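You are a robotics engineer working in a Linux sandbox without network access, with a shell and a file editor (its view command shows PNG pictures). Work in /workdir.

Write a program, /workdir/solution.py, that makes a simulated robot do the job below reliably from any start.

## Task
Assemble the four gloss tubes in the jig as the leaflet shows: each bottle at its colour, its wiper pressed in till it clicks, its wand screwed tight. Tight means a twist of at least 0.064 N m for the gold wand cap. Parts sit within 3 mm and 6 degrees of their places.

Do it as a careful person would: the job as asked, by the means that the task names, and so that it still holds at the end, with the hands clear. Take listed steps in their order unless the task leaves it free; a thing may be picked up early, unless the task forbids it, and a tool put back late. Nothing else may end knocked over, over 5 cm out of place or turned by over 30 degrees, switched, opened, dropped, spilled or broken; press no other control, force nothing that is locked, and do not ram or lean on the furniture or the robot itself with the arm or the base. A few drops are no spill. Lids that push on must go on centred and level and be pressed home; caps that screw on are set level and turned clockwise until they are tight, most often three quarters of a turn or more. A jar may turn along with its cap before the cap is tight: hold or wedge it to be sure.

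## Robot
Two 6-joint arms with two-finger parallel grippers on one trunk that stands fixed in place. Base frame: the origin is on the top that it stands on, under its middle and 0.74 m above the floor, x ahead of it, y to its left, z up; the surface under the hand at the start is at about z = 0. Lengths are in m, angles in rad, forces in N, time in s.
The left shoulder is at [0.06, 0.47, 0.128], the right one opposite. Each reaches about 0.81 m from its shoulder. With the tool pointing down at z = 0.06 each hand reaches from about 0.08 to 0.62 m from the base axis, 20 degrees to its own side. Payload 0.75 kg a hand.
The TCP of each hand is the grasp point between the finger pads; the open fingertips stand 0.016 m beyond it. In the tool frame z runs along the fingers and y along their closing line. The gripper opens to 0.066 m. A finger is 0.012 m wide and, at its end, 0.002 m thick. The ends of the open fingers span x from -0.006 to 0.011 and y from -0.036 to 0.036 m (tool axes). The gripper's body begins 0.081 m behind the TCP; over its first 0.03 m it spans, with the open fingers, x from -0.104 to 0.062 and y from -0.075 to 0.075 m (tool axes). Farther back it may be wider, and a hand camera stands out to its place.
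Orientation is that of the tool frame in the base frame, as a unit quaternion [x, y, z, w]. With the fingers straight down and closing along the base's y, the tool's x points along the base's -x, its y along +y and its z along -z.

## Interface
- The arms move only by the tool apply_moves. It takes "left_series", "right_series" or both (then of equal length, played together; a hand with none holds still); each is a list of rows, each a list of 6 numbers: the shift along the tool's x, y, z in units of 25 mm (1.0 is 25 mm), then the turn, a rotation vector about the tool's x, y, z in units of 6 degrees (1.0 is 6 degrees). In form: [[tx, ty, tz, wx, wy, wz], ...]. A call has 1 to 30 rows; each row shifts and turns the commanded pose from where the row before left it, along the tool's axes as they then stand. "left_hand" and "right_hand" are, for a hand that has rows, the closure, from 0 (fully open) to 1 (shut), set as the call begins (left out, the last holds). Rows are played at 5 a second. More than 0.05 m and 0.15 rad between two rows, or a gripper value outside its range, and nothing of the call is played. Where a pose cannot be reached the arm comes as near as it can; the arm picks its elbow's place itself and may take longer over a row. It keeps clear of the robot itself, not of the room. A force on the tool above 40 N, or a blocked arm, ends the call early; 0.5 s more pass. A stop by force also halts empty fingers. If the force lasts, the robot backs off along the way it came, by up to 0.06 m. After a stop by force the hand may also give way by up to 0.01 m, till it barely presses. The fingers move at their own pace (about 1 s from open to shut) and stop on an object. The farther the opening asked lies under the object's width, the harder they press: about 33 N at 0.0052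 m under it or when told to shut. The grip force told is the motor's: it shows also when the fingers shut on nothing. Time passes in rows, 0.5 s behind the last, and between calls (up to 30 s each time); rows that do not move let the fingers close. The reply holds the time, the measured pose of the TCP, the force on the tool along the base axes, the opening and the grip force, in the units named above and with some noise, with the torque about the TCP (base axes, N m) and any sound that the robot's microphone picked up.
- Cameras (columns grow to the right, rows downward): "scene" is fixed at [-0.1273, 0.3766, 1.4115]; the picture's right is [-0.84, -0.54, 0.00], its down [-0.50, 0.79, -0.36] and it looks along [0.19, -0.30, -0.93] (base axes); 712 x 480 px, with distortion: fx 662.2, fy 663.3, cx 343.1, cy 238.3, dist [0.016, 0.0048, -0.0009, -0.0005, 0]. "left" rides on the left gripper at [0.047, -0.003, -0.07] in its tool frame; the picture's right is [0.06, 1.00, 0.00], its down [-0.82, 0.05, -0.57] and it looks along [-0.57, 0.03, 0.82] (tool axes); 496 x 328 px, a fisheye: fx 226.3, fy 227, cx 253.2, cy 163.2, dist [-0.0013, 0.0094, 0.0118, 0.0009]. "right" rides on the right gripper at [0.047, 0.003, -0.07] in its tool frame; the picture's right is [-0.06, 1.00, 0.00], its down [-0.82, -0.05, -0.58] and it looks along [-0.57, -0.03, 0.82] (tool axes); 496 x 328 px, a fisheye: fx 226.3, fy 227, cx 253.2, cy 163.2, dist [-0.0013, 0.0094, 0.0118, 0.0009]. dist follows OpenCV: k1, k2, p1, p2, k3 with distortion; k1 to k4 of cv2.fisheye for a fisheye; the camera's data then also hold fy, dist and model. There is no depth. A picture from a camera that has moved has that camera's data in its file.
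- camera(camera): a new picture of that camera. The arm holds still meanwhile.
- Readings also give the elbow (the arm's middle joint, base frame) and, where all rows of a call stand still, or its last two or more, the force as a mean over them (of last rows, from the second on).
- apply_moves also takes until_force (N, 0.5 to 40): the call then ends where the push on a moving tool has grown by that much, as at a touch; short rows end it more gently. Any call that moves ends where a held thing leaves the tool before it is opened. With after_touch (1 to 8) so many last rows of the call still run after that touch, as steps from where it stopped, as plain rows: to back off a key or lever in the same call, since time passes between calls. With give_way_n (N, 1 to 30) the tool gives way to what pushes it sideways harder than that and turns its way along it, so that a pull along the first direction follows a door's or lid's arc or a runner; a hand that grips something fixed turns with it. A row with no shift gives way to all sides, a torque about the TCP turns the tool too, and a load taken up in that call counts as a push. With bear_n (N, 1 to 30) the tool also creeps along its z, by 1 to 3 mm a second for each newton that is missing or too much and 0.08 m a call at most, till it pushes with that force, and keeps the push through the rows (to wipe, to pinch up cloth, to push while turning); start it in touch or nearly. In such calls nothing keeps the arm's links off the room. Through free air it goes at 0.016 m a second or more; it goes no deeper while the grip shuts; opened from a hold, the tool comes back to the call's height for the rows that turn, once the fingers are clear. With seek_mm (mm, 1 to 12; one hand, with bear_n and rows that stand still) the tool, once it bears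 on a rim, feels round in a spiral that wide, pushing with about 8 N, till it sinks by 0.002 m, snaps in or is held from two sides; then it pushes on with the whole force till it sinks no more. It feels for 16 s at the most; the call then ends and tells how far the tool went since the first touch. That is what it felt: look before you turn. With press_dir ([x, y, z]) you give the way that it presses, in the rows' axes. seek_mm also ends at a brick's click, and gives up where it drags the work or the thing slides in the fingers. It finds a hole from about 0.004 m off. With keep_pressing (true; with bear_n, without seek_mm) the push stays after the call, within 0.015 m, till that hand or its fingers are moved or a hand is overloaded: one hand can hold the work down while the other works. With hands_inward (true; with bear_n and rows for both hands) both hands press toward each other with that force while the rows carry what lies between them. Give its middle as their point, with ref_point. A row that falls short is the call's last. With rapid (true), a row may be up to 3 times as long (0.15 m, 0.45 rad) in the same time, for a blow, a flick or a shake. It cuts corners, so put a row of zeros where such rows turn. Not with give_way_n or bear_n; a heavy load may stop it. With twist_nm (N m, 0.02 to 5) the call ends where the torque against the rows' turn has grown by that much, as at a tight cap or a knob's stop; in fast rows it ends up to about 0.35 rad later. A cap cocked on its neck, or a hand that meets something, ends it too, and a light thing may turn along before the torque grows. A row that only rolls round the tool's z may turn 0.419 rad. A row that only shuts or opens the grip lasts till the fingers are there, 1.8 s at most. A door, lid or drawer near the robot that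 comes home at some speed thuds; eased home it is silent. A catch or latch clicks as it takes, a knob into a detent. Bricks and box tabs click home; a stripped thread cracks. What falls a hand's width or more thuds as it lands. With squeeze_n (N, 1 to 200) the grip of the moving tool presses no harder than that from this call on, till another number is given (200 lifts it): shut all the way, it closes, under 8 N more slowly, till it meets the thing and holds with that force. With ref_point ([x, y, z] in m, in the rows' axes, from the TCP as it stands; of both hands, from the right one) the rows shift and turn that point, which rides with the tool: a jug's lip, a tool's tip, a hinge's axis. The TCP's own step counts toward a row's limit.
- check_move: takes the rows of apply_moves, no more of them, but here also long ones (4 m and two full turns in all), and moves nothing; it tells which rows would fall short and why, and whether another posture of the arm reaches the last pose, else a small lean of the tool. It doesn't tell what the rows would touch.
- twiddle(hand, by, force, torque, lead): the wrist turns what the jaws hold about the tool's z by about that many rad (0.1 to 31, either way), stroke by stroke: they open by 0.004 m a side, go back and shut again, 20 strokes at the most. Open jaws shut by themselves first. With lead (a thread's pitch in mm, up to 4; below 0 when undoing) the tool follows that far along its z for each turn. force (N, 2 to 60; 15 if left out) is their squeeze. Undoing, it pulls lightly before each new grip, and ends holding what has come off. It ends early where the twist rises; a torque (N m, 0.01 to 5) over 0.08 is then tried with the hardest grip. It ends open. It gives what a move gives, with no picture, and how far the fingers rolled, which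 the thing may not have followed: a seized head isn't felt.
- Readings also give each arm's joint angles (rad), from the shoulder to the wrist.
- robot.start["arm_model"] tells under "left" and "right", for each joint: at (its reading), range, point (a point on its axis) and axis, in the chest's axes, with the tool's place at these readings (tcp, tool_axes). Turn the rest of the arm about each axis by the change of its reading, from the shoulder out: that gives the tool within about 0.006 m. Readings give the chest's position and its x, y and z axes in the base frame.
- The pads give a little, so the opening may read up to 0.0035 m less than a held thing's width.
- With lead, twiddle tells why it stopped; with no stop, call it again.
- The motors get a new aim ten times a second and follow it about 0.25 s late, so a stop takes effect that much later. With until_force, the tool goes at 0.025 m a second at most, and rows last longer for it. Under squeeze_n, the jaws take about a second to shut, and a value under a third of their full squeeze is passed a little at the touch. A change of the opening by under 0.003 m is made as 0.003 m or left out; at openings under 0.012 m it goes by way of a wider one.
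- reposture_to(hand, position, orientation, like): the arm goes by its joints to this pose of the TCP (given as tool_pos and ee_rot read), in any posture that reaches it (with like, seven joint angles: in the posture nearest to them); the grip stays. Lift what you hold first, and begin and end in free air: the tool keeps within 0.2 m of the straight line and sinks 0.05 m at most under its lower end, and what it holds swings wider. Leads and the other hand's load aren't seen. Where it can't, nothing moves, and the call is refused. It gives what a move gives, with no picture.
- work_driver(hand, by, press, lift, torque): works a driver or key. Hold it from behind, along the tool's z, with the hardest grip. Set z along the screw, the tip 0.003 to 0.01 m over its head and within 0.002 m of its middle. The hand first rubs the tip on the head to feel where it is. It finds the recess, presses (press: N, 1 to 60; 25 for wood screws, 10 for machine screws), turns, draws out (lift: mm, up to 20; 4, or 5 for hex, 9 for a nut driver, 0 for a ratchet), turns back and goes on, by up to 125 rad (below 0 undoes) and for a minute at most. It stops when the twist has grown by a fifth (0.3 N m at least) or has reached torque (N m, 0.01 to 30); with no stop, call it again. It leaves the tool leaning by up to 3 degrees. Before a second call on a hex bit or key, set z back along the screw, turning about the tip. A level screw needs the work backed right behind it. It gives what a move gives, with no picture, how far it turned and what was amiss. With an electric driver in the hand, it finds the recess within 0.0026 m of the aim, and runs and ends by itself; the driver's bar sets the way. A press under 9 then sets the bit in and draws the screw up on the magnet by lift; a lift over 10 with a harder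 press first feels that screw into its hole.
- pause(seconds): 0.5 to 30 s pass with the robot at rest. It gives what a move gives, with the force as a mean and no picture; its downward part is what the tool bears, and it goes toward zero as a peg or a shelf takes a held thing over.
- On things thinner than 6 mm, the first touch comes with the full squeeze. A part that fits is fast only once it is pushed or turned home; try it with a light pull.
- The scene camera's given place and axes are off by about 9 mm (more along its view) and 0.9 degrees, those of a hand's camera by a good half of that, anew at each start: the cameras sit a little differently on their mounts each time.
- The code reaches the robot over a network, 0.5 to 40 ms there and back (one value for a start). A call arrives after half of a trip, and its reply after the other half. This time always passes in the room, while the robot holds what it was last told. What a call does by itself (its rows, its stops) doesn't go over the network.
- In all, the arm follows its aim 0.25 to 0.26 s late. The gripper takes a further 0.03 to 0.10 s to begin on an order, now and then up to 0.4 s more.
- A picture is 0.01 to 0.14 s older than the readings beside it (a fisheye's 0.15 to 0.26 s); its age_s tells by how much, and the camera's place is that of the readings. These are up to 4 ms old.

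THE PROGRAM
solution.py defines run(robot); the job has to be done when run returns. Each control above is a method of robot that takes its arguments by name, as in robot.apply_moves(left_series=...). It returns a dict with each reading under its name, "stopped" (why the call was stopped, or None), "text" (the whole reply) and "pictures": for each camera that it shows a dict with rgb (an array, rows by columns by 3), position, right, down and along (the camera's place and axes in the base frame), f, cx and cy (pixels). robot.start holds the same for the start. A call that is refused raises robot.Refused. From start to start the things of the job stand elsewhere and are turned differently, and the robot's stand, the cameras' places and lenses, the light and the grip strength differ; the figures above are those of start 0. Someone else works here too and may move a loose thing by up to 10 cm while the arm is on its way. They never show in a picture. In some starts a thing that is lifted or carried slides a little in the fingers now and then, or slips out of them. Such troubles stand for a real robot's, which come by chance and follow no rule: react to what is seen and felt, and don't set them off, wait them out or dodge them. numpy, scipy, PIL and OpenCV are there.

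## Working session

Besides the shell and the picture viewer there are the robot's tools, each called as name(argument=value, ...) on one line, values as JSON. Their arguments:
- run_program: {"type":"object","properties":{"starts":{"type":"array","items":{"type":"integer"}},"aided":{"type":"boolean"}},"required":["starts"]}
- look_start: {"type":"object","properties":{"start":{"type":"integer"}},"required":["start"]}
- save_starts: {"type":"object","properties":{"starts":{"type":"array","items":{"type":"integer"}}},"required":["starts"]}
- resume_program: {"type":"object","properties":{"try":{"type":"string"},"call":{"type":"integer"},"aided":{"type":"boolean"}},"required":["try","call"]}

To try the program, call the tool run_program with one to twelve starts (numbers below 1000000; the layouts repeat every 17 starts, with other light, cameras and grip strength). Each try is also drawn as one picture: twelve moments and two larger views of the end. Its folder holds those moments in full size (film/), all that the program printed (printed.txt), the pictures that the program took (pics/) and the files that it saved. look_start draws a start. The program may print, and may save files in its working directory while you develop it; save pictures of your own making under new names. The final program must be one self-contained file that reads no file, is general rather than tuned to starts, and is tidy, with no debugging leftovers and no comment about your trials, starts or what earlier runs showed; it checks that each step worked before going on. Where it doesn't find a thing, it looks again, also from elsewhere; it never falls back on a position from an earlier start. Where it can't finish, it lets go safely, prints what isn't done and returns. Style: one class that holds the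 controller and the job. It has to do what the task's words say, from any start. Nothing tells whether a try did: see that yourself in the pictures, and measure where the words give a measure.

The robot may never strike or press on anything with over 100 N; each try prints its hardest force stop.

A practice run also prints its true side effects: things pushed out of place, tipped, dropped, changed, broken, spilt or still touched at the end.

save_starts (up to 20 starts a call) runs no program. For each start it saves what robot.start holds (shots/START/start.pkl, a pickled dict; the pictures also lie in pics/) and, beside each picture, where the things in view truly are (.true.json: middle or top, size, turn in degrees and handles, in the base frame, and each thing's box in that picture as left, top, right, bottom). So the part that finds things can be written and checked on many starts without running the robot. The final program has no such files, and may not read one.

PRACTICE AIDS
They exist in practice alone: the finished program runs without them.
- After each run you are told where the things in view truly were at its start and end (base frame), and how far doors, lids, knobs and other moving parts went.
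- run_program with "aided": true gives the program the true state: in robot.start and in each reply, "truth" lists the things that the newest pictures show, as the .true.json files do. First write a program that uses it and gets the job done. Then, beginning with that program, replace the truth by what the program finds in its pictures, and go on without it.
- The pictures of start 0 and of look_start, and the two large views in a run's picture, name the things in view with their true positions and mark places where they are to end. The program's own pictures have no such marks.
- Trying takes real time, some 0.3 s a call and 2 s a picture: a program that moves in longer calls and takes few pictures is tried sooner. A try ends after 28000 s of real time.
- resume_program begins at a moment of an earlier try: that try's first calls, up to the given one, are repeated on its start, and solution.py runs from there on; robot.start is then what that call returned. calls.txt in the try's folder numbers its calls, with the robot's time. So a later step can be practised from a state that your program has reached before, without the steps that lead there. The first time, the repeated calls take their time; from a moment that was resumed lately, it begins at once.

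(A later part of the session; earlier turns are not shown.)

View /workdir/viz/b.png

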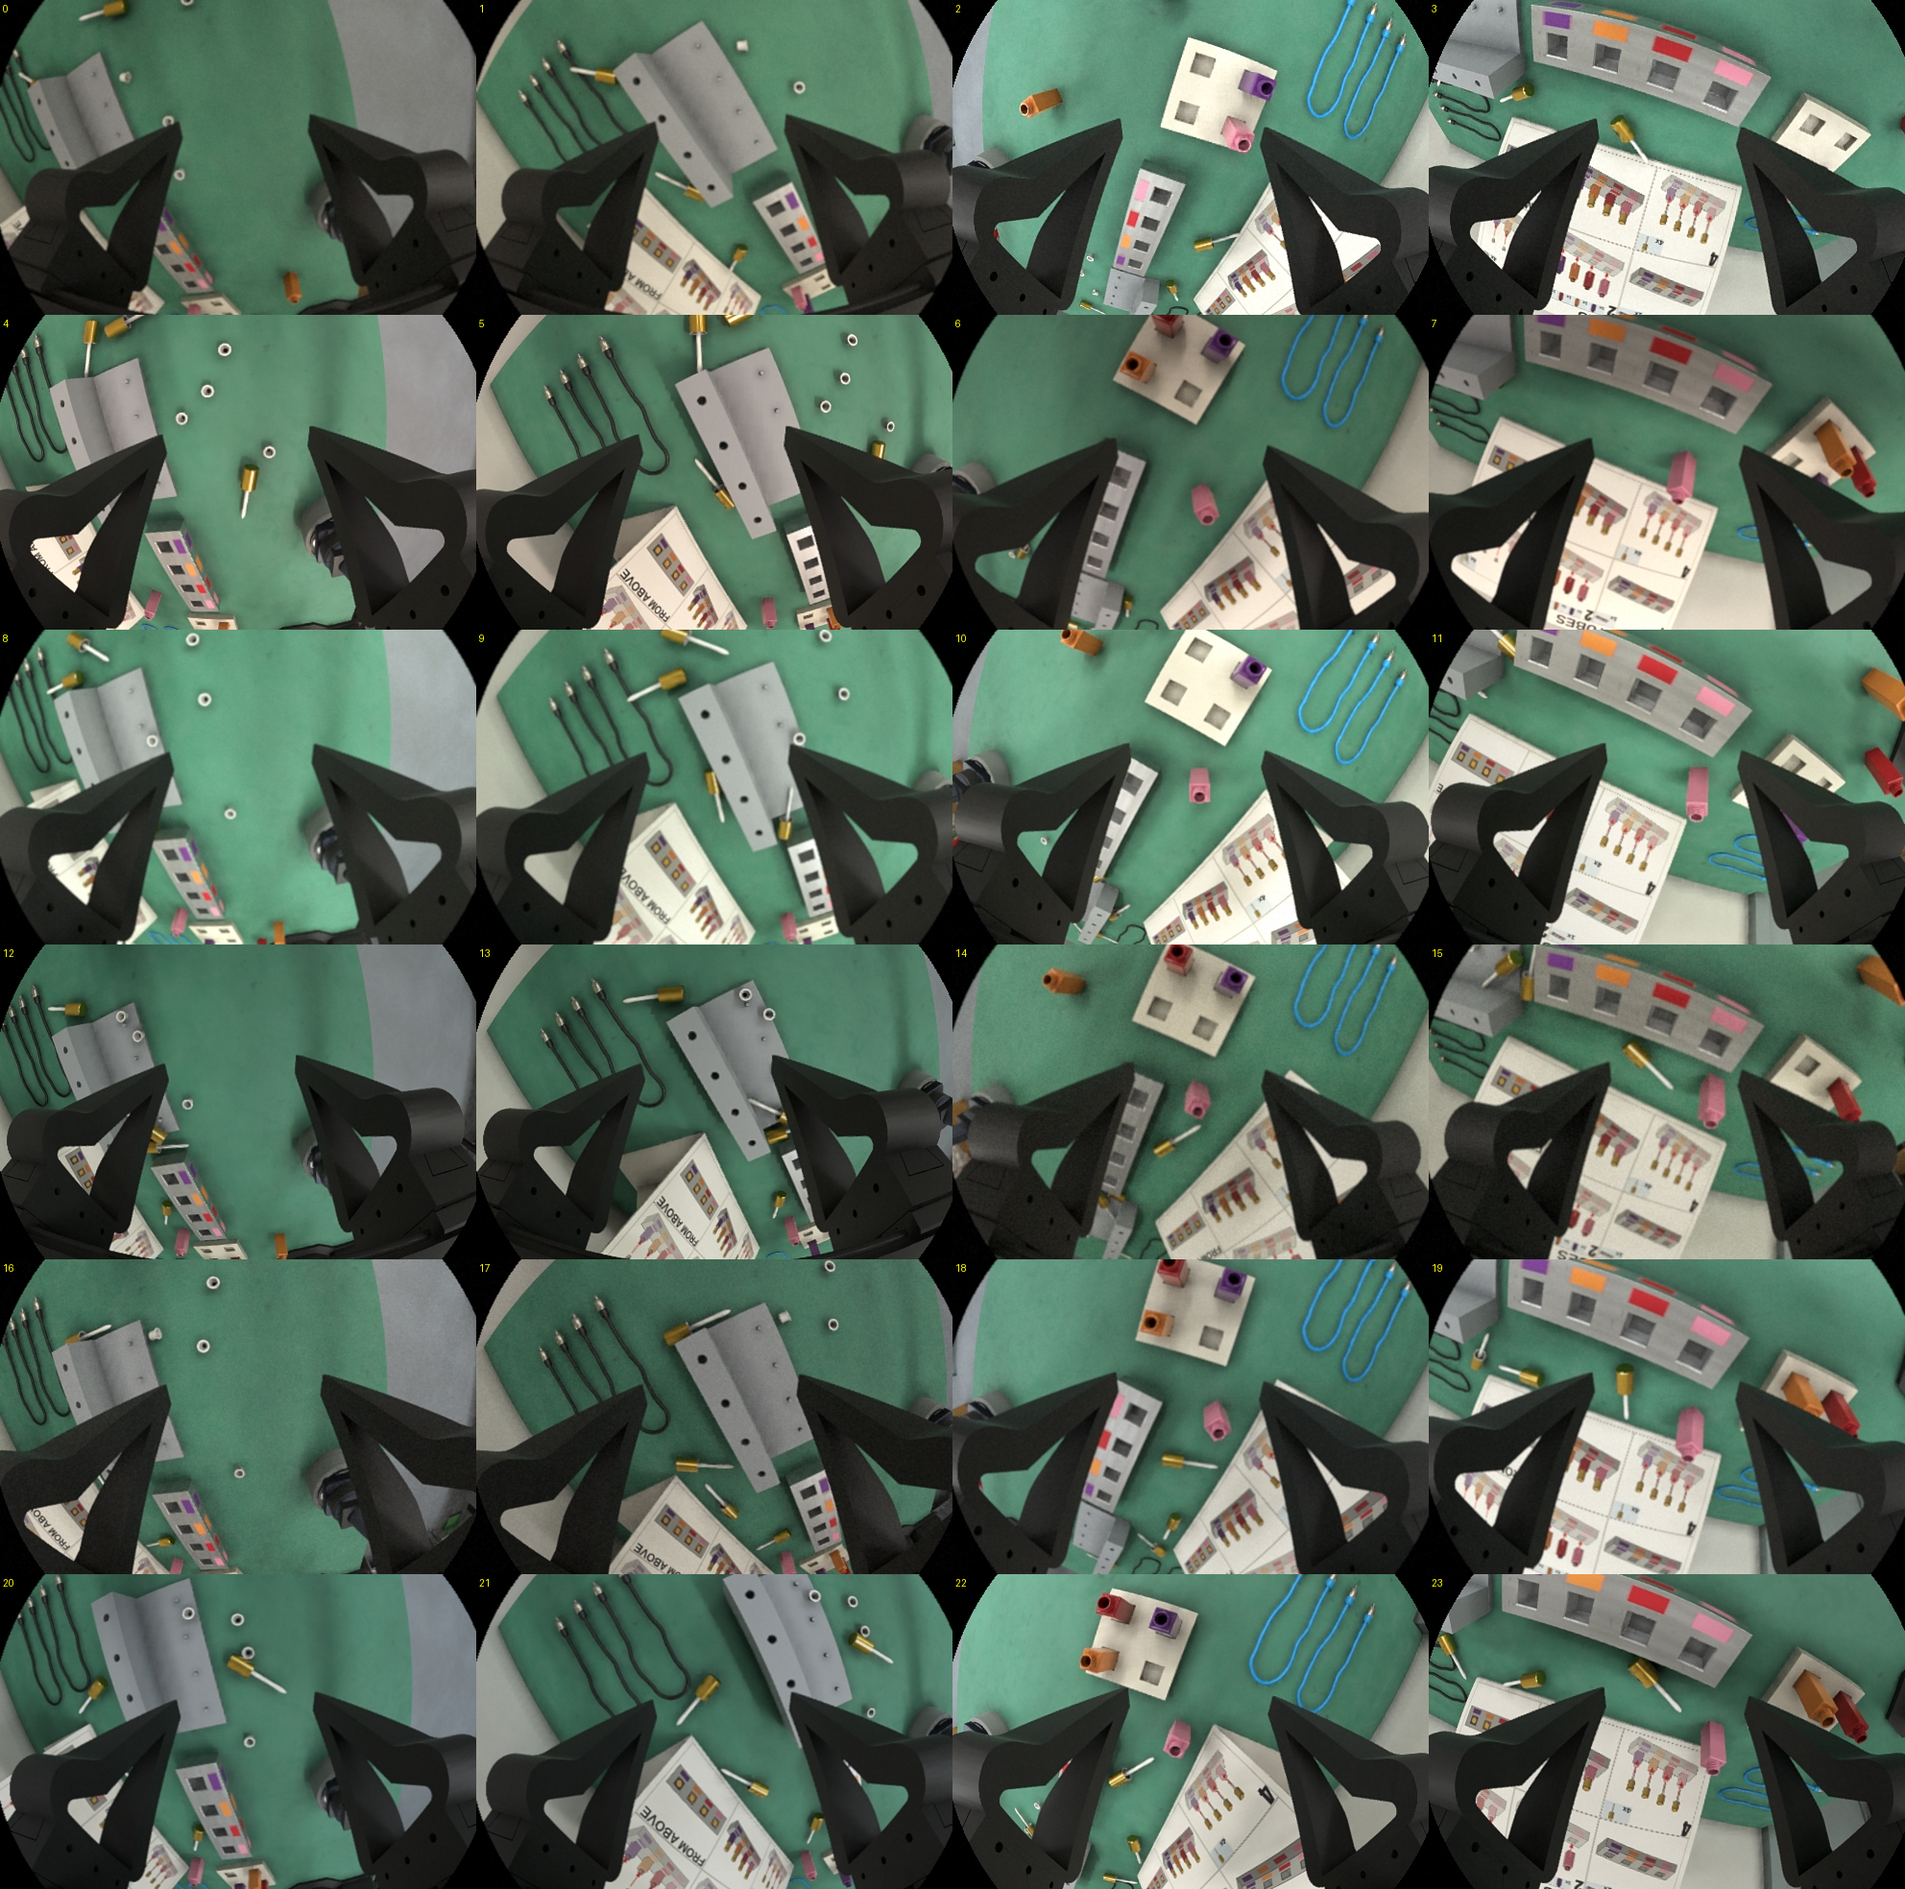

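run_program(starts=[26,27,28,29,30,31,32,33], aided=true)

```text
start 26: the program ran to its end; ended at 80 s after 57 calls; force stops 0; side effects: none; picture: runs/011_start26/film.png
truly, at the start (base frame, m): capping jig middle [0.168, 0.073, 0.017], turned -90.0 degrees; pink gloss bottle middle [0.22, 0.28, 0.043], turned -90.0 degrees; red gloss bottle middle [-0.038, 0.302, 0.037], turned 1.0 degrees; orange gloss bottle middle [0.053, 0.178, 0.037], turned -14.0 degrees; purple gloss bottle middle [0.22, 0.344, 0.043], turned -90.0 degrees; neck wiper middle [0.182, -0.149, 0.014], turned 81.0 degrees; gold wand cap middle [0.163, -0.257, 0.019], turned 144.0 degrees; neck wiper middle [0.087, -0.291, 0.006], turned 141.0 degrees; gold wand cap middle [0.284, -0.312, 0.011], turned -129.0 degrees; neck wiper middle [0.119, -0.333, 0.006], turned -160.0 degrees; gold wand cap middle [0.294, -0.1, 0.011], turned -28.0 degrees; neck wiper middle [0.019, -0.282, 0.006], turned -144.0 degrees; gold wand cap middle [0.317, -0.194, 0.011], turned 74.0 degrees; blue air hose middle [0.428, 0.44, 0.004]; blue air hose middle [0.343, 0.44, 0.004]; black hose plug middle [0.321, -0.407, 0.007], turned 0.0 degrees
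truly, at the end (base frame, m): capping jig middle [0.168, 0.073, 0.017], turned -90.0 degrees; pink gloss bottle middle [0.22, 0.28, 0.043], turned -90.0 degrees; red gloss bottle middle [-0.038, 0.302, 0.037], turned 1.0 degrees; orange gloss bottle middle [0.053, 0.178, 0.037], turned -14.0 degrees; purple gloss bottle middle [0.22, 0.344, 0.043], turned -90.0 degrees; neck wiper middle [0.182, -0.149, 0.014], turned 81.0 degrees; gold wand cap middle [0.163, -0.257, 0.019], turned 144.0 degrees; neck wiper middle [0.087, -0.291, 0.006], turned 141.0 degrees; gold wand cap middle [0.284, -0.312, 0.011], turned -129.0 degrees; neck wiper middle [0.119, -0.333, 0.006], turned -160.0 degrees; gold wand cap middle [0.294, -0.1, 0.011], turned -28.0 degrees; neck wiper middle [0.019, -0.282, 0.006], turned -144.0 degrees; gold wand cap middle [0.317, -0.194, 0.011], turned 74.0 degrees; black hose plug middle [0.321, -0.407, 0.007], turned 0.0 degrees; bottle board middle [0.188, 0.312, 0.008], turned -90.0 degrees; black air hose middle [0.343, -0.295, 0.004]

start 27: the program ran to its end; ended at 80 s after 57 calls; force stops 0; side effects: none; picture: runs/011_start27/film.png
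truly, at the start (base frame, m): capping jig middle [0.318, 0.023, 0.017], turned -90.0 degrees; pink gloss bottle middle [0.445, 0.147, 0.037], turned -85.0 degrees; red gloss bottle middle [0.306, 0.294, 0.043], turned -90.0 degrees; orange gloss bottle middle [0.306, 0.23, 0.043], turned -90.0 degrees; purple gloss bottle middle [0.37, 0.294, 0.043], turned -90.0 degrees; neck wiper middle [0.235, -0.181, 0.006], turned 16.0 degrees; gold wand cap middle [0.341, -0.142, 0.011], turned -33.0 degrees; neck wiper middle [0.191, -0.357, 0.006], turned -24.0 degrees; gold wand cap middle [0.445, -0.219, 0.01], turned 177.0 degrees; neck wiper middle [0.21, -0.225, 0.006], turned -49.0 degrees; gold wand cap middle [0.463, -0.304, 0.011], turned 79.0 degrees; neck wiper middle [0.205, -0.32, 0.006], turned 56.0 degrees; gold wand cap middle [0.427, -0.111, 0.01], turned 99.0 degrees; wand rack middle [0.338, -0.248, 0.034], turned -90.0 degrees; bottle board middle [0.338, 0.262, 0.008], turned -90.0 degrees; gloss tube leaflet middle [0.588, 0.062, 0.133], turned -90.0 degrees
truly, at the end (base frame, m): capping jig middle [0.318, 0.023, 0.017], turned -90.0 degrees; pink gloss bottle middle [0.445, 0.147, 0.037], turned -85.0 degrees; red gloss bottle middle [0.306, 0.294, 0.043], turned -90.0 degrees; orange gloss bottle middle [0.306, 0.23, 0.043], turned -90.0 degrees; purple gloss bottle middle [0.37, 0.294, 0.043], turned -90.0 degrees; neck wiper middle [0.235, -0.181, 0.006], turned 16.0 degrees; gold wand cap middle [0.341, -0.142, 0.011], turned -33.0 degrees; neck wiper middle [0.191, -0.357, 0.006], turned -24.0 degrees; gold wand cap middle [0.445, -0.219, 0.01], turned 177.0 degrees; neck wiper middle [0.21, -0.225, 0.006], turned -49.0 degrees; gold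 wand cap middle [0.463, -0.304, 0.011], turned 79.0 degrees; neck wiper middle [0.205, -0.32, 0.006], turned 56.0 degrees; gold wand cap middle [0.427, -0.111, 0.01], turned 99.0 degrees; wand rack middle [0.338, -0.248, 0.034], turned -90.0 degrees; bottle board middle [0.338, 0.262, 0.008], turned -90.0 degrees; black hose plug middle [0.471, -0.457, 0.007], turned 0.0 degrees

start 28: the program ran to its end; ended at 81 s after 57 calls; force stops 0; side effects: none; picture: runs/011_start28/film.png
truly, at the start (base frame, m): capping jig middle [0.168, 0.073, 0.017], turned -90.0 degrees; pink gloss bottle middle [0.223, 0.282, 0.043], turned -87.0 degrees; red gloss bottle middle [-0.056, 0.32, 0.037], turned -115.0 degrees; orange gloss bottle middle [0.069, 0.208, 0.037], turned 131.0 degrees; purple gloss bottle middle [0.219, 0.346, 0.043], turned -87.0 degrees; neck wiper middle [0.07, -0.051, 0.006], turned 44.0 degrees; gold wand cap middle [0.111, 0.175, 0.01], turned 47.0 degrees; neck wiper middle [0.153, -0.172, 0.014], turned -90.0 degrees; gold wand cap middle [0.34, -0.247, 0.011], turned 28.0 degrees; neck wiper middle [0.068, -0.185, 0.006], turned 71.0 degrees; gold wand cap middle [0.087, -0.11, 0.01], turned -12.0 degrees; neck wiper middle [0.064, -0.294, 0.006], turned -155.0 degrees; gold wand cap middle [0.214, -0.352, 0.01], turned -4.0 degrees; gloss tube leaflet middle [0.431, 0.089, 0.133], turned -85.0 degrees; wand rack middle [0.188, -0.198, 0.034], turned -90.0 degrees; black air hose middle [0.343, -0.295, 0.004]
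truly, at the end (base frame, m): capping jig middle [0.168, 0.073, 0.017], turned -90.0 degrees; pink gloss bottle middle [0.223, 0.282, 0.043], turned -87.0 degrees; red gloss bottle middle [-0.056, 0.32, 0.037], turned -115.0 degrees; orange gloss bottle middle [0.069, 0.208, 0.037], turned 131.0 degrees; purple gloss bottle middle [0.219, 0.346, 0.043], turned -87.0 degrees; neck wiper middle [0.07, -0.051, 0.006], turned 44.0 degrees; gold wand cap middle [0.111, 0.175, 0.01], turned 47.0 degrees; neck wiper middle [0.153, -0.172, 0.014], turned -90.0 degrees; gold wand cap middle [0.34, -0.247, 0.011], turned 28.0 degrees; neck wiper middle [0.068, -0.185, 0.006], turned 71.0 degrees; gold wand cap middle [0.087, -0.11, 0.01], turned -12.0 degrees; neck wiper middle [0.064, -0.294, 0.006], turned -155.0 degrees; gold wand cap middle [0.214, -0.352, 0.01], turned -4.0 degrees; black hose plug middle [0.321, -0.407, 0.007], turned 0.0 degrees; bottle board middle [0.189, 0.312, 0.008], turned -87.0 degrees; black air hose middle [0.343, -0.295, 0.004]

start 29: the program ran to its end; ended at 77 s after 57 calls; force stops 0; side effects: none; picture: runs/011_start29/film.png
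truly, at the start (base frame, m): capping jig middle [0.268, 0.023, 0.017], turned -90.0 degrees; pink gloss bottle middle [0.347, 0.118, 0.037], turned 178.0 degrees; red gloss bottle middle [0.256, 0.294, 0.043], turned -90.0 degrees; orange gloss bottle middle [0.145, 0.072, 0.037], turned 76.0 degrees; purple gloss bottle middle [0.32, 0.294, 0.043], turned -90.0 degrees; neck wiper middle [0.278, -0.201, 0.014], turned 88.0 degrees; gold wand cap middle [0.274, -0.116, 0.011], turned 99.0 degrees; neck wiper middle [0.236, -0.258, 0.014], turned 33.0 degrees; gold wand cap middle [0.356, -0.315, 0.011], turned -6.0 degrees; neck wiper middle [0.18, -0.279, 0.006], turned -133.0 degrees; gold wand cap middle [0.352, -0.379, 0.01], turned 18.0 degrees; neck wiper middle [0.264, -0.338, 0.014], turned 77.0 degrees; gold wand cap middle [0.182, -0.161, 0.01], turned -128.0 degrees; wand rack middle [0.288, -0.248, 0.034], turned -90.0 degrees; gloss tube leaflet middle [0.527, 0.003, 0.133], turned -105.0 degrees; black air hose middle [0.443, -0.345, 0.004]
truly, at the end (base frame, m): capping jig middle [0.268, 0.023, 0.017], turned -90.0 degrees; pink gloss bottle middle [0.347, 0.118, 0.037], turned 178.0 degrees; red gloss bottle middle [0.256, 0.294, 0.043], turned -90.0 degrees; orange gloss bottle middle [0.145, 0.072, 0.037], turned 76.0 degrees; purple gloss bottle middle [0.32, 0.294, 0.043], turned -90.0 degrees; neck wiper middle [0.278, -0.201, 0.014], turned 88.0 degrees; gold wand cap middle [0.274, -0.116, 0.011], turned 99.0 degrees; neck wiper middle [0.236, -0.258, 0.014], turned 33.0 degrees; neck wiper middle [0.18, -0.279, 0.006], turned -133.0 degrees; gold wand cap middle [0.352, -0.379, 0.01], turned 18.0 degrees; neck wiper middle [0.264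, -0.338, 0.014], turned 77.0 degrees; gold wand cap middle [0.182, -0.161, 0.01], turned -128.0 degrees; wand rack middle [0.288, -0.248, 0.034], turned -90.0 degrees; bottle board middle [0.288, 0.262, 0.008], turned -90.0 degrees; black air hose middle [0.443, -0.345, 0.004]; black hose plug middle [0.421, -0.457, 0.007], turned 0.0 degrees

start 30: the program ran to its end; ended at 76 s after 57 calls; force stops 0; side effects: none; picture: runs/011_start30/film.png
truly, at the start (base frame, m): capping jig middle [0.218, 0.023, 0.017], turned -90.0 degrees; pink gloss bottle middle [0.308, 0.246, 0.043], turned -54.0 degrees; orange gloss bottle middle [0.07, 0.191, 0.037], turned -175.0 degrees; purple gloss bottle middle [0.271, 0.298, 0.043], turned -54.0 degrees; neck wiper middle [0.041, -0.155, 0.006], turned -134.0 degrees; gold wand cap middle [0.308, -0.265, 0.01], turned 99.0 degrees; neck wiper middle [0.123, -0.278, 0.006], turned -175.0 degrees; gold wand cap middle [0.281, -0.026, 0.01], turned -118.0 degrees; neck wiper middle [0.08, -0.325, 0.006], turned -18.0 degrees; gold wand cap middle [0.288, -0.409, 0.011], turned -88.0 degrees; neck wiper middle [0.144, -0.33, 0.006], turned 175.0 degrees; gold wand cap middle [0.193, -0.119, 0.011], turned 101.0 degrees; blue hose plug middle [0.415, 0.502, 0.007], turned -180.0 degrees; blue hose plug middle [0.371, 0.502, 0.007], turned 180.0 degrees; blue hose plug middle [0.456, 0.502, 0.007], turned 180.0 degrees; blue air hose middle [0.393, 0.391, 0.004]
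truly, at the end (base frame, m): capping jig middle [0.218, 0.023, 0.017], turned -90.0 degrees; pink gloss bottle middle [0.308, 0.246, 0.043], turned -54.0 degrees; red gloss bottle middle [0.01, 0.299, 0.037], turned -157.0 degrees; orange gloss bottle middle [0.07, 0.191, 0.037], turned -175.0 degrees; purple gloss bottle middle [0.271, 0.298, 0.043], turned -54.0 degrees; neck wiper middle [0.041, -0.155, 0.006], turned -134.0 degrees; gold wand cap middle [0.308, -0.265, 0.01], turned 99.0 degrees; neck wiper middle [0.123, -0.278, 0.006], turned -175.0 degrees; gold wand cap middle [0.281, -0.026, 0.01], turned -118.0 degrees; neck wiper middle [0.08, -0.325, 0.006], turned -18.0 degrees; gold wand cap middle [0.288, -0.409, 0.011], turned -88.0 degrees; neck wiper middle [0.144, -0.33, 0.006], turned 175.0 degrees; gold wand cap middle [0.193, -0.119, 0.011], turned 101.0 degrees; wand rack middle [0.238, -0.248, 0.034], turned -90.0 degrees; bottle board middle [0.264, 0.253, 0.008], turned -54.0 degrees; black air hose middle [0.393, -0.345, 0.004]

start 31: the program ran to its end; ended at 79 s after 57 calls; force stops 0; side effects: none; picture: runs/011_start31/film.png
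truly, at the start (base frame, m): capping jig middle [0.218, 0.073, 0.017], turned -90.0 degrees; pink gloss bottle middle [0.331, 0.206, 0.037], turned 47.0 degrees; red gloss bottle middle [0.195, 0.358, 0.043], turned -92.0 degrees; orange gloss bottle middle [0.193, 0.294, 0.043], turned -92.0 degrees; purple gloss bottle middle [0.259, 0.356, 0.043], turned -92.0 degrees; neck wiper middle [0.037, -0.095, 0.006], turned -30.0 degrees; gold wand cap middle [0.323, -0.155, 0.01], turned -117.0 degrees; neck wiper middle [0.029, -0.239, 0.006], turned 150.0 degrees; gold wand cap middle [0.381, -0.209, 0.011], turned -108.0 degrees; neck wiper middle [0.19, -0.184, 0.014], turned -54.0 degrees; gold wand cap middle [0.306, 0.003, 0.01], turned -100.0 degrees; neck wiper middle [0.13, -0.33, 0.006], turned -61.0 degrees; gold wand cap middle [0.249, -0.134, 0.018], turned -90.0 degrees; gloss tube leaflet middle [0.496, 0.055, 0.133], turned -85.0 degrees; wand rack middle [0.238, -0.198, 0.034], turned -90.0 degrees; black air hose middle [0.393, -0.295, 0.004]
truly, at the end (base frame, m): capping jig middle [0.218, 0.073, 0.017], turned -90.0 degrees; pink gloss bottle middle [0.331, 0.206, 0.037], turned 47.0 degrees; red gloss bottle middle [0.195, 0.358, 0.043], turned -92.0 degrees; orange gloss bottle middle [0.193, 0.294, 0.043], turned -92.0 degrees; purple gloss bottle middle [0.259, 0.356, 0.043], turned -92.0 degrees; neck wiper middle [0.037, -0.095, 0.006], turned -30.0 degrees; gold wand cap middle [0.323, -0.155, 0.01], turned -117.0 degrees; neck wiper middle [0.029, -0.239, 0.006], turned 150.0 degrees; gold wand cap middle [0.381, -0.209, 0.011], turned -108.0 degrees; neck wiper middle [0.19, -0.184, 0.014], turned -54.0 degrees; gold wand cap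 middle [0.306, 0.003, 0.01], turned -100.0 degrees; neck wiper middle [0.13, -0.33, 0.006], turned -61.0 degrees; gold wand cap middle [0.249, -0.134, 0.018], turned -90.0 degrees; bottle board middle [0.226, 0.325, 0.008], turned -92.0 degrees; black hose plug middle [0.371, -0.407, 0.007], turned 0.0 degrees; wand rack middle [0.238, -0.198, 0.034], turned -90.0 degrees

start 32: the program ran to its end; ended at 76 s after 57 calls; force stops 0; side effects: none; picture: runs/011_start32/film.png
truly, at the start (base frame, m): capping jig middle [0.218, 0.023, 0.017], turned -90.0 degrees; pink gloss bottle middle [0.319, 0.192, 0.037], turned -113.0 degrees; red gloss bottle middle [0.183, 0.297, 0.043], turned -83.0 degrees; orange gloss bottle middle [0.191, 0.234, 0.043], turned -83.0 degrees; purple gloss bottle middle [0.247, 0.305, 0.043], turned -83.0 degrees; neck wiper middle [0.146, -0.174, 0.006], turned -155.0 degrees; gold wand cap middle [0.304, 0.05, 0.01], turned 83.0 degrees; neck wiper middle [0.208, -0.205, 0.014], turned -134.0 degrees; gold wand cap middle [0.248, -0.164, 0.018], turned 72.0 degrees; neck wiper middle [0.111, -0.216, 0.006], turned -161.0 degrees; gold wand cap middle [0.232, -0.352, 0.011], turned -129.0 degrees; neck wiper middle [0.085, -0.349, 0.006], turned -102.0 degrees; gold wand cap middle [0.311, -0.336, 0.011], turned 150.0 degrees; wand rack middle [0.238, -0.248, 0.034], turned -90.0 degrees; gloss tube leaflet middle [0.494, 0.037, 0.133], turned -87.0 degrees; black air hose middle [0.393, -0.345, 0.004]
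truly, at the end (base frame, m): capping jig middle [0.218, 0.023, 0.017], turned -90.0 degrees; pink gloss bottle middle [0.319, 0.192, 0.037], turned -113.0 degrees; red gloss bottle middle [0.183, 0.297, 0.043], turned -83.0 degrees; orange gloss bottle middle [0.191, 0.234, 0.043], turned -83.0 degrees; purple gloss bottle middle [0.247, 0.305, 0.043], turned -83.0 degrees; neck wiper middle [0.146, -0.174, 0.006], turned -155.0 degrees; gold wand cap middle [0.304, 0.05, 0.01], turned 83.0 degrees; neck wiper middle [0.208, -0.205, 0.014], turned -134.0 degrees; gold wand cap middle [0.248, -0.164, 0.018], turned 72.0 degrees; neck wiper middle [0.111, -0.216, 0.006], turned -161.0 degrees; gold wand cap middle [0.232, -0.352, 0.011], turned -129.0 degrees; neck wiper middle [0.085, -0.349, 0.006], turned -102.0 degrees; gold wand cap middle [0.311, -0.336, 0.011], turned 150.0 degrees; wand rack middle [0.238, -0.248, 0.034], turned -90.0 degrees; bottle board middle [0.219, 0.269, 0.008], turned -83.0 degrees; black air hose middle [0.393, -0.345, 0.004]

start 33: the program ran to its end; ended at 80 s after 57 calls; force stops 0; side effects: none; picture: runs/011_start33/film.png
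truly, at the start (base frame, m): capping jig middle [0.268, 0.073, 0.017], turned -90.0 degrees; pink gloss bottle middle [0.364, 0.163, 0.037], turned 87.0 degrees; red gloss bottle middle [0.159, 0.359, 0.037], turned 19.0 degrees; orange gloss bottle middle [0.119, 0.154, 0.037], turned -103.0 degrees; purple gloss bottle middle [0.323, 0.348, 0.043], turned -93.0 degrees; neck wiper middle [0.26, -0.145, 0.014], turned -109.0 degrees; gold wand cap middle [0.228, -0.115, 0.015], turned 169.0 degrees; neck wiper middle [0.123, -0.289, 0.006], turned -116.0 degrees; gold wand cap middle [0.27, -0.07, 0.01], turned 173.0 degrees; neck wiper middle [0.182, -0.215, 0.006], turned -85.0 degrees; gold wand cap middle [0.36, 0.074, 0.01], turned -113.0 degrees; neck wiper middle [0.167, -0.274, 0.006], turned 77.0 degrees; gold wand cap middle [0.297, -0.32, 0.019], turned -167.0 degrees; wand rack middle [0.288, -0.198, 0.034], turned -90.0 degrees; black air hose middle [0.443, -0.295, 0.004]; gloss tube leaflet middle [0.528, 0.048, 0.133], turned -89.0 degrees
truly, at the end (base frame, m): capping jig middle [0.268, 0.073, 0.017], turned -90.0 degrees; pink gloss bottle middle [0.364, 0.163, 0.037], turned 87.0 degrees; red gloss bottle middle [0.159, 0.359, 0.037], turned 19.0 degrees; orange gloss bottle middle [0.119, 0.154, 0.037], turned -103.0 degrees; purple gloss bottle middle [0.323, 0.348, 0.043], turned -93.0 degrees; neck wiper middle [0.26, -0.145, 0.014], turned -109.0 degrees; gold wand cap middle [0.228, -0.115, 0.015], turned 169.0 degrees; neck wiper middle [0.123, -0.289, 0.006], turned -116.0 degrees; gold wand cap middle [0.27, -0.07, 0.01], turned 173.0 degrees; neck wiper middle [0.182, -0.215, 0.006], turned -85.0 degrees; gold wand cap middle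 [0.36, 0.074, 0.01], turned -113.0 degrees; neck wiper middle [0.167, -0.274, 0.006], turned 77.0 degrees; gold wand cap middle [0.297, -0.32, 0.019], turned -167.0 degrees; bottle board middle [0.289, 0.318, 0.008], turned -93.0 degrees; wand rack middle [0.288, -0.198, 0.034], turned -90.0 degrees; black hose plug middle [0.421, -0.407, 0.007], turned 0.0 degrees
```

```bash
cd /workdir
cat > data.py <<'E'
import pickle,glob,numpy as np
def rundir(s): return sorted(glob.glob(f'/workdir/runs/*_start{s}'))[0]
def load(s):
    log=pickle.load(open(rundir(s)+'/log.pkl','rb')); last=log[0][2]; out=[]; T={}
    for n,kw,r,_ in log:
        for t in r.get('truth') or []:
            k=(t['name'],)+tuple(np.round(np.array(t['centre'][:2])/.004)); 
            if not any(k[0]==j[0] and abs(k[1]-j[1])<2 and abs(k[2]-j[2])<2 for j in T): T[k]=t
        if n=='camera':
            h=kw['camera']
            if h!='scene': out.append((h,r['pictures'][h],last,r.get('truth')))
        elif 'left_tool_pos' in r: last=r
    return log[0][2],out,list(T.values())
E
cat > t3.py <<'E'
from data import *
import cv2, matplotlib
matplotlib.use('Agg'); import matplotlib.pyplot as plt
np.set_printoptions(precision=2,suppress=True,linewidth=200)
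for s in range(17,34):
    st,V,T=load(s); o=[]
    for h in('left','right'):
        M=[];N=[]
        for hh,p,r,t in V:
            if hh!=h: continue
            im=cv2.GaussianBlur(p['rgb'].astype('f4'),(0,0),1); g=(im[...,1]>1.25*im[...,0])&(im[...,1]>1.08*im[...,2])&(im[...,1]>40); M.append(np.median(im[g],0)); N.append((im.max(2)>250).mean())
        M=np.array(M); o+=[np.median(M,0).round(),M[:,1].min().round(),M[:,1].max().round(),np.log(M[:,[0,2]]/M[:,1:2]).mean(0),np.log(M[:,[0,2]]/M[:,1:2]).std(0),round(max(N),2).item(),'|']
    print(s,*o)
E
python t3.py 2>&1 | tail -20
```

```text
Traceback (most recent call last):
  File "/workdir/t3.py", line 2, in <module>
    import cv2, matplotlib
ModuleNotFoundError: No module named 'matplotlib'
```

```bash
cd /workdir && ls && wc -l src/*.py *.py
```

```text
an1.py
an2.py
an3.py
an4.py
build.sh
calib.pkl
cam.py
core.py
ctl.py
data.py
dev.py
e2.py
e3.py
e4.py
explib.py
fake.py
finger.pkl
fingerfit.py
fk2.py
jigfit.py
kin.py
mk.sh
p1.py
p2.py
p3.py
pics
runs
s1.py
shots
solution.py
src
start0
t1.py
t2.py
t3.py
truth.py
util.py
viz
    19 src/00_head.py
   159 src/10_geom.py
    12 src/20_world.py
   216 src/50_motion.py
    37 an1.py
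    25 an2.py
    23 an3.py
    23 an4.py
    25 cam.py
   406 core.py
   106 ctl.py
    13 data.py
    24 dev.py
    23 e2.py
    31 e3.py
    21 e4.py
    56 explib.py
    16 fake.py
    83 fingerfit.py
    27 fk2.py
    72 jigfit.py
    32 kin.py
    31 p1.py
    22 p2.py
    17 p3.py
    20 s1.py
   450 solution.py
     5 t1.py
    18 t2.py
    13 t3.py
    15 truth.py
    17 util.py
  2057 total
```

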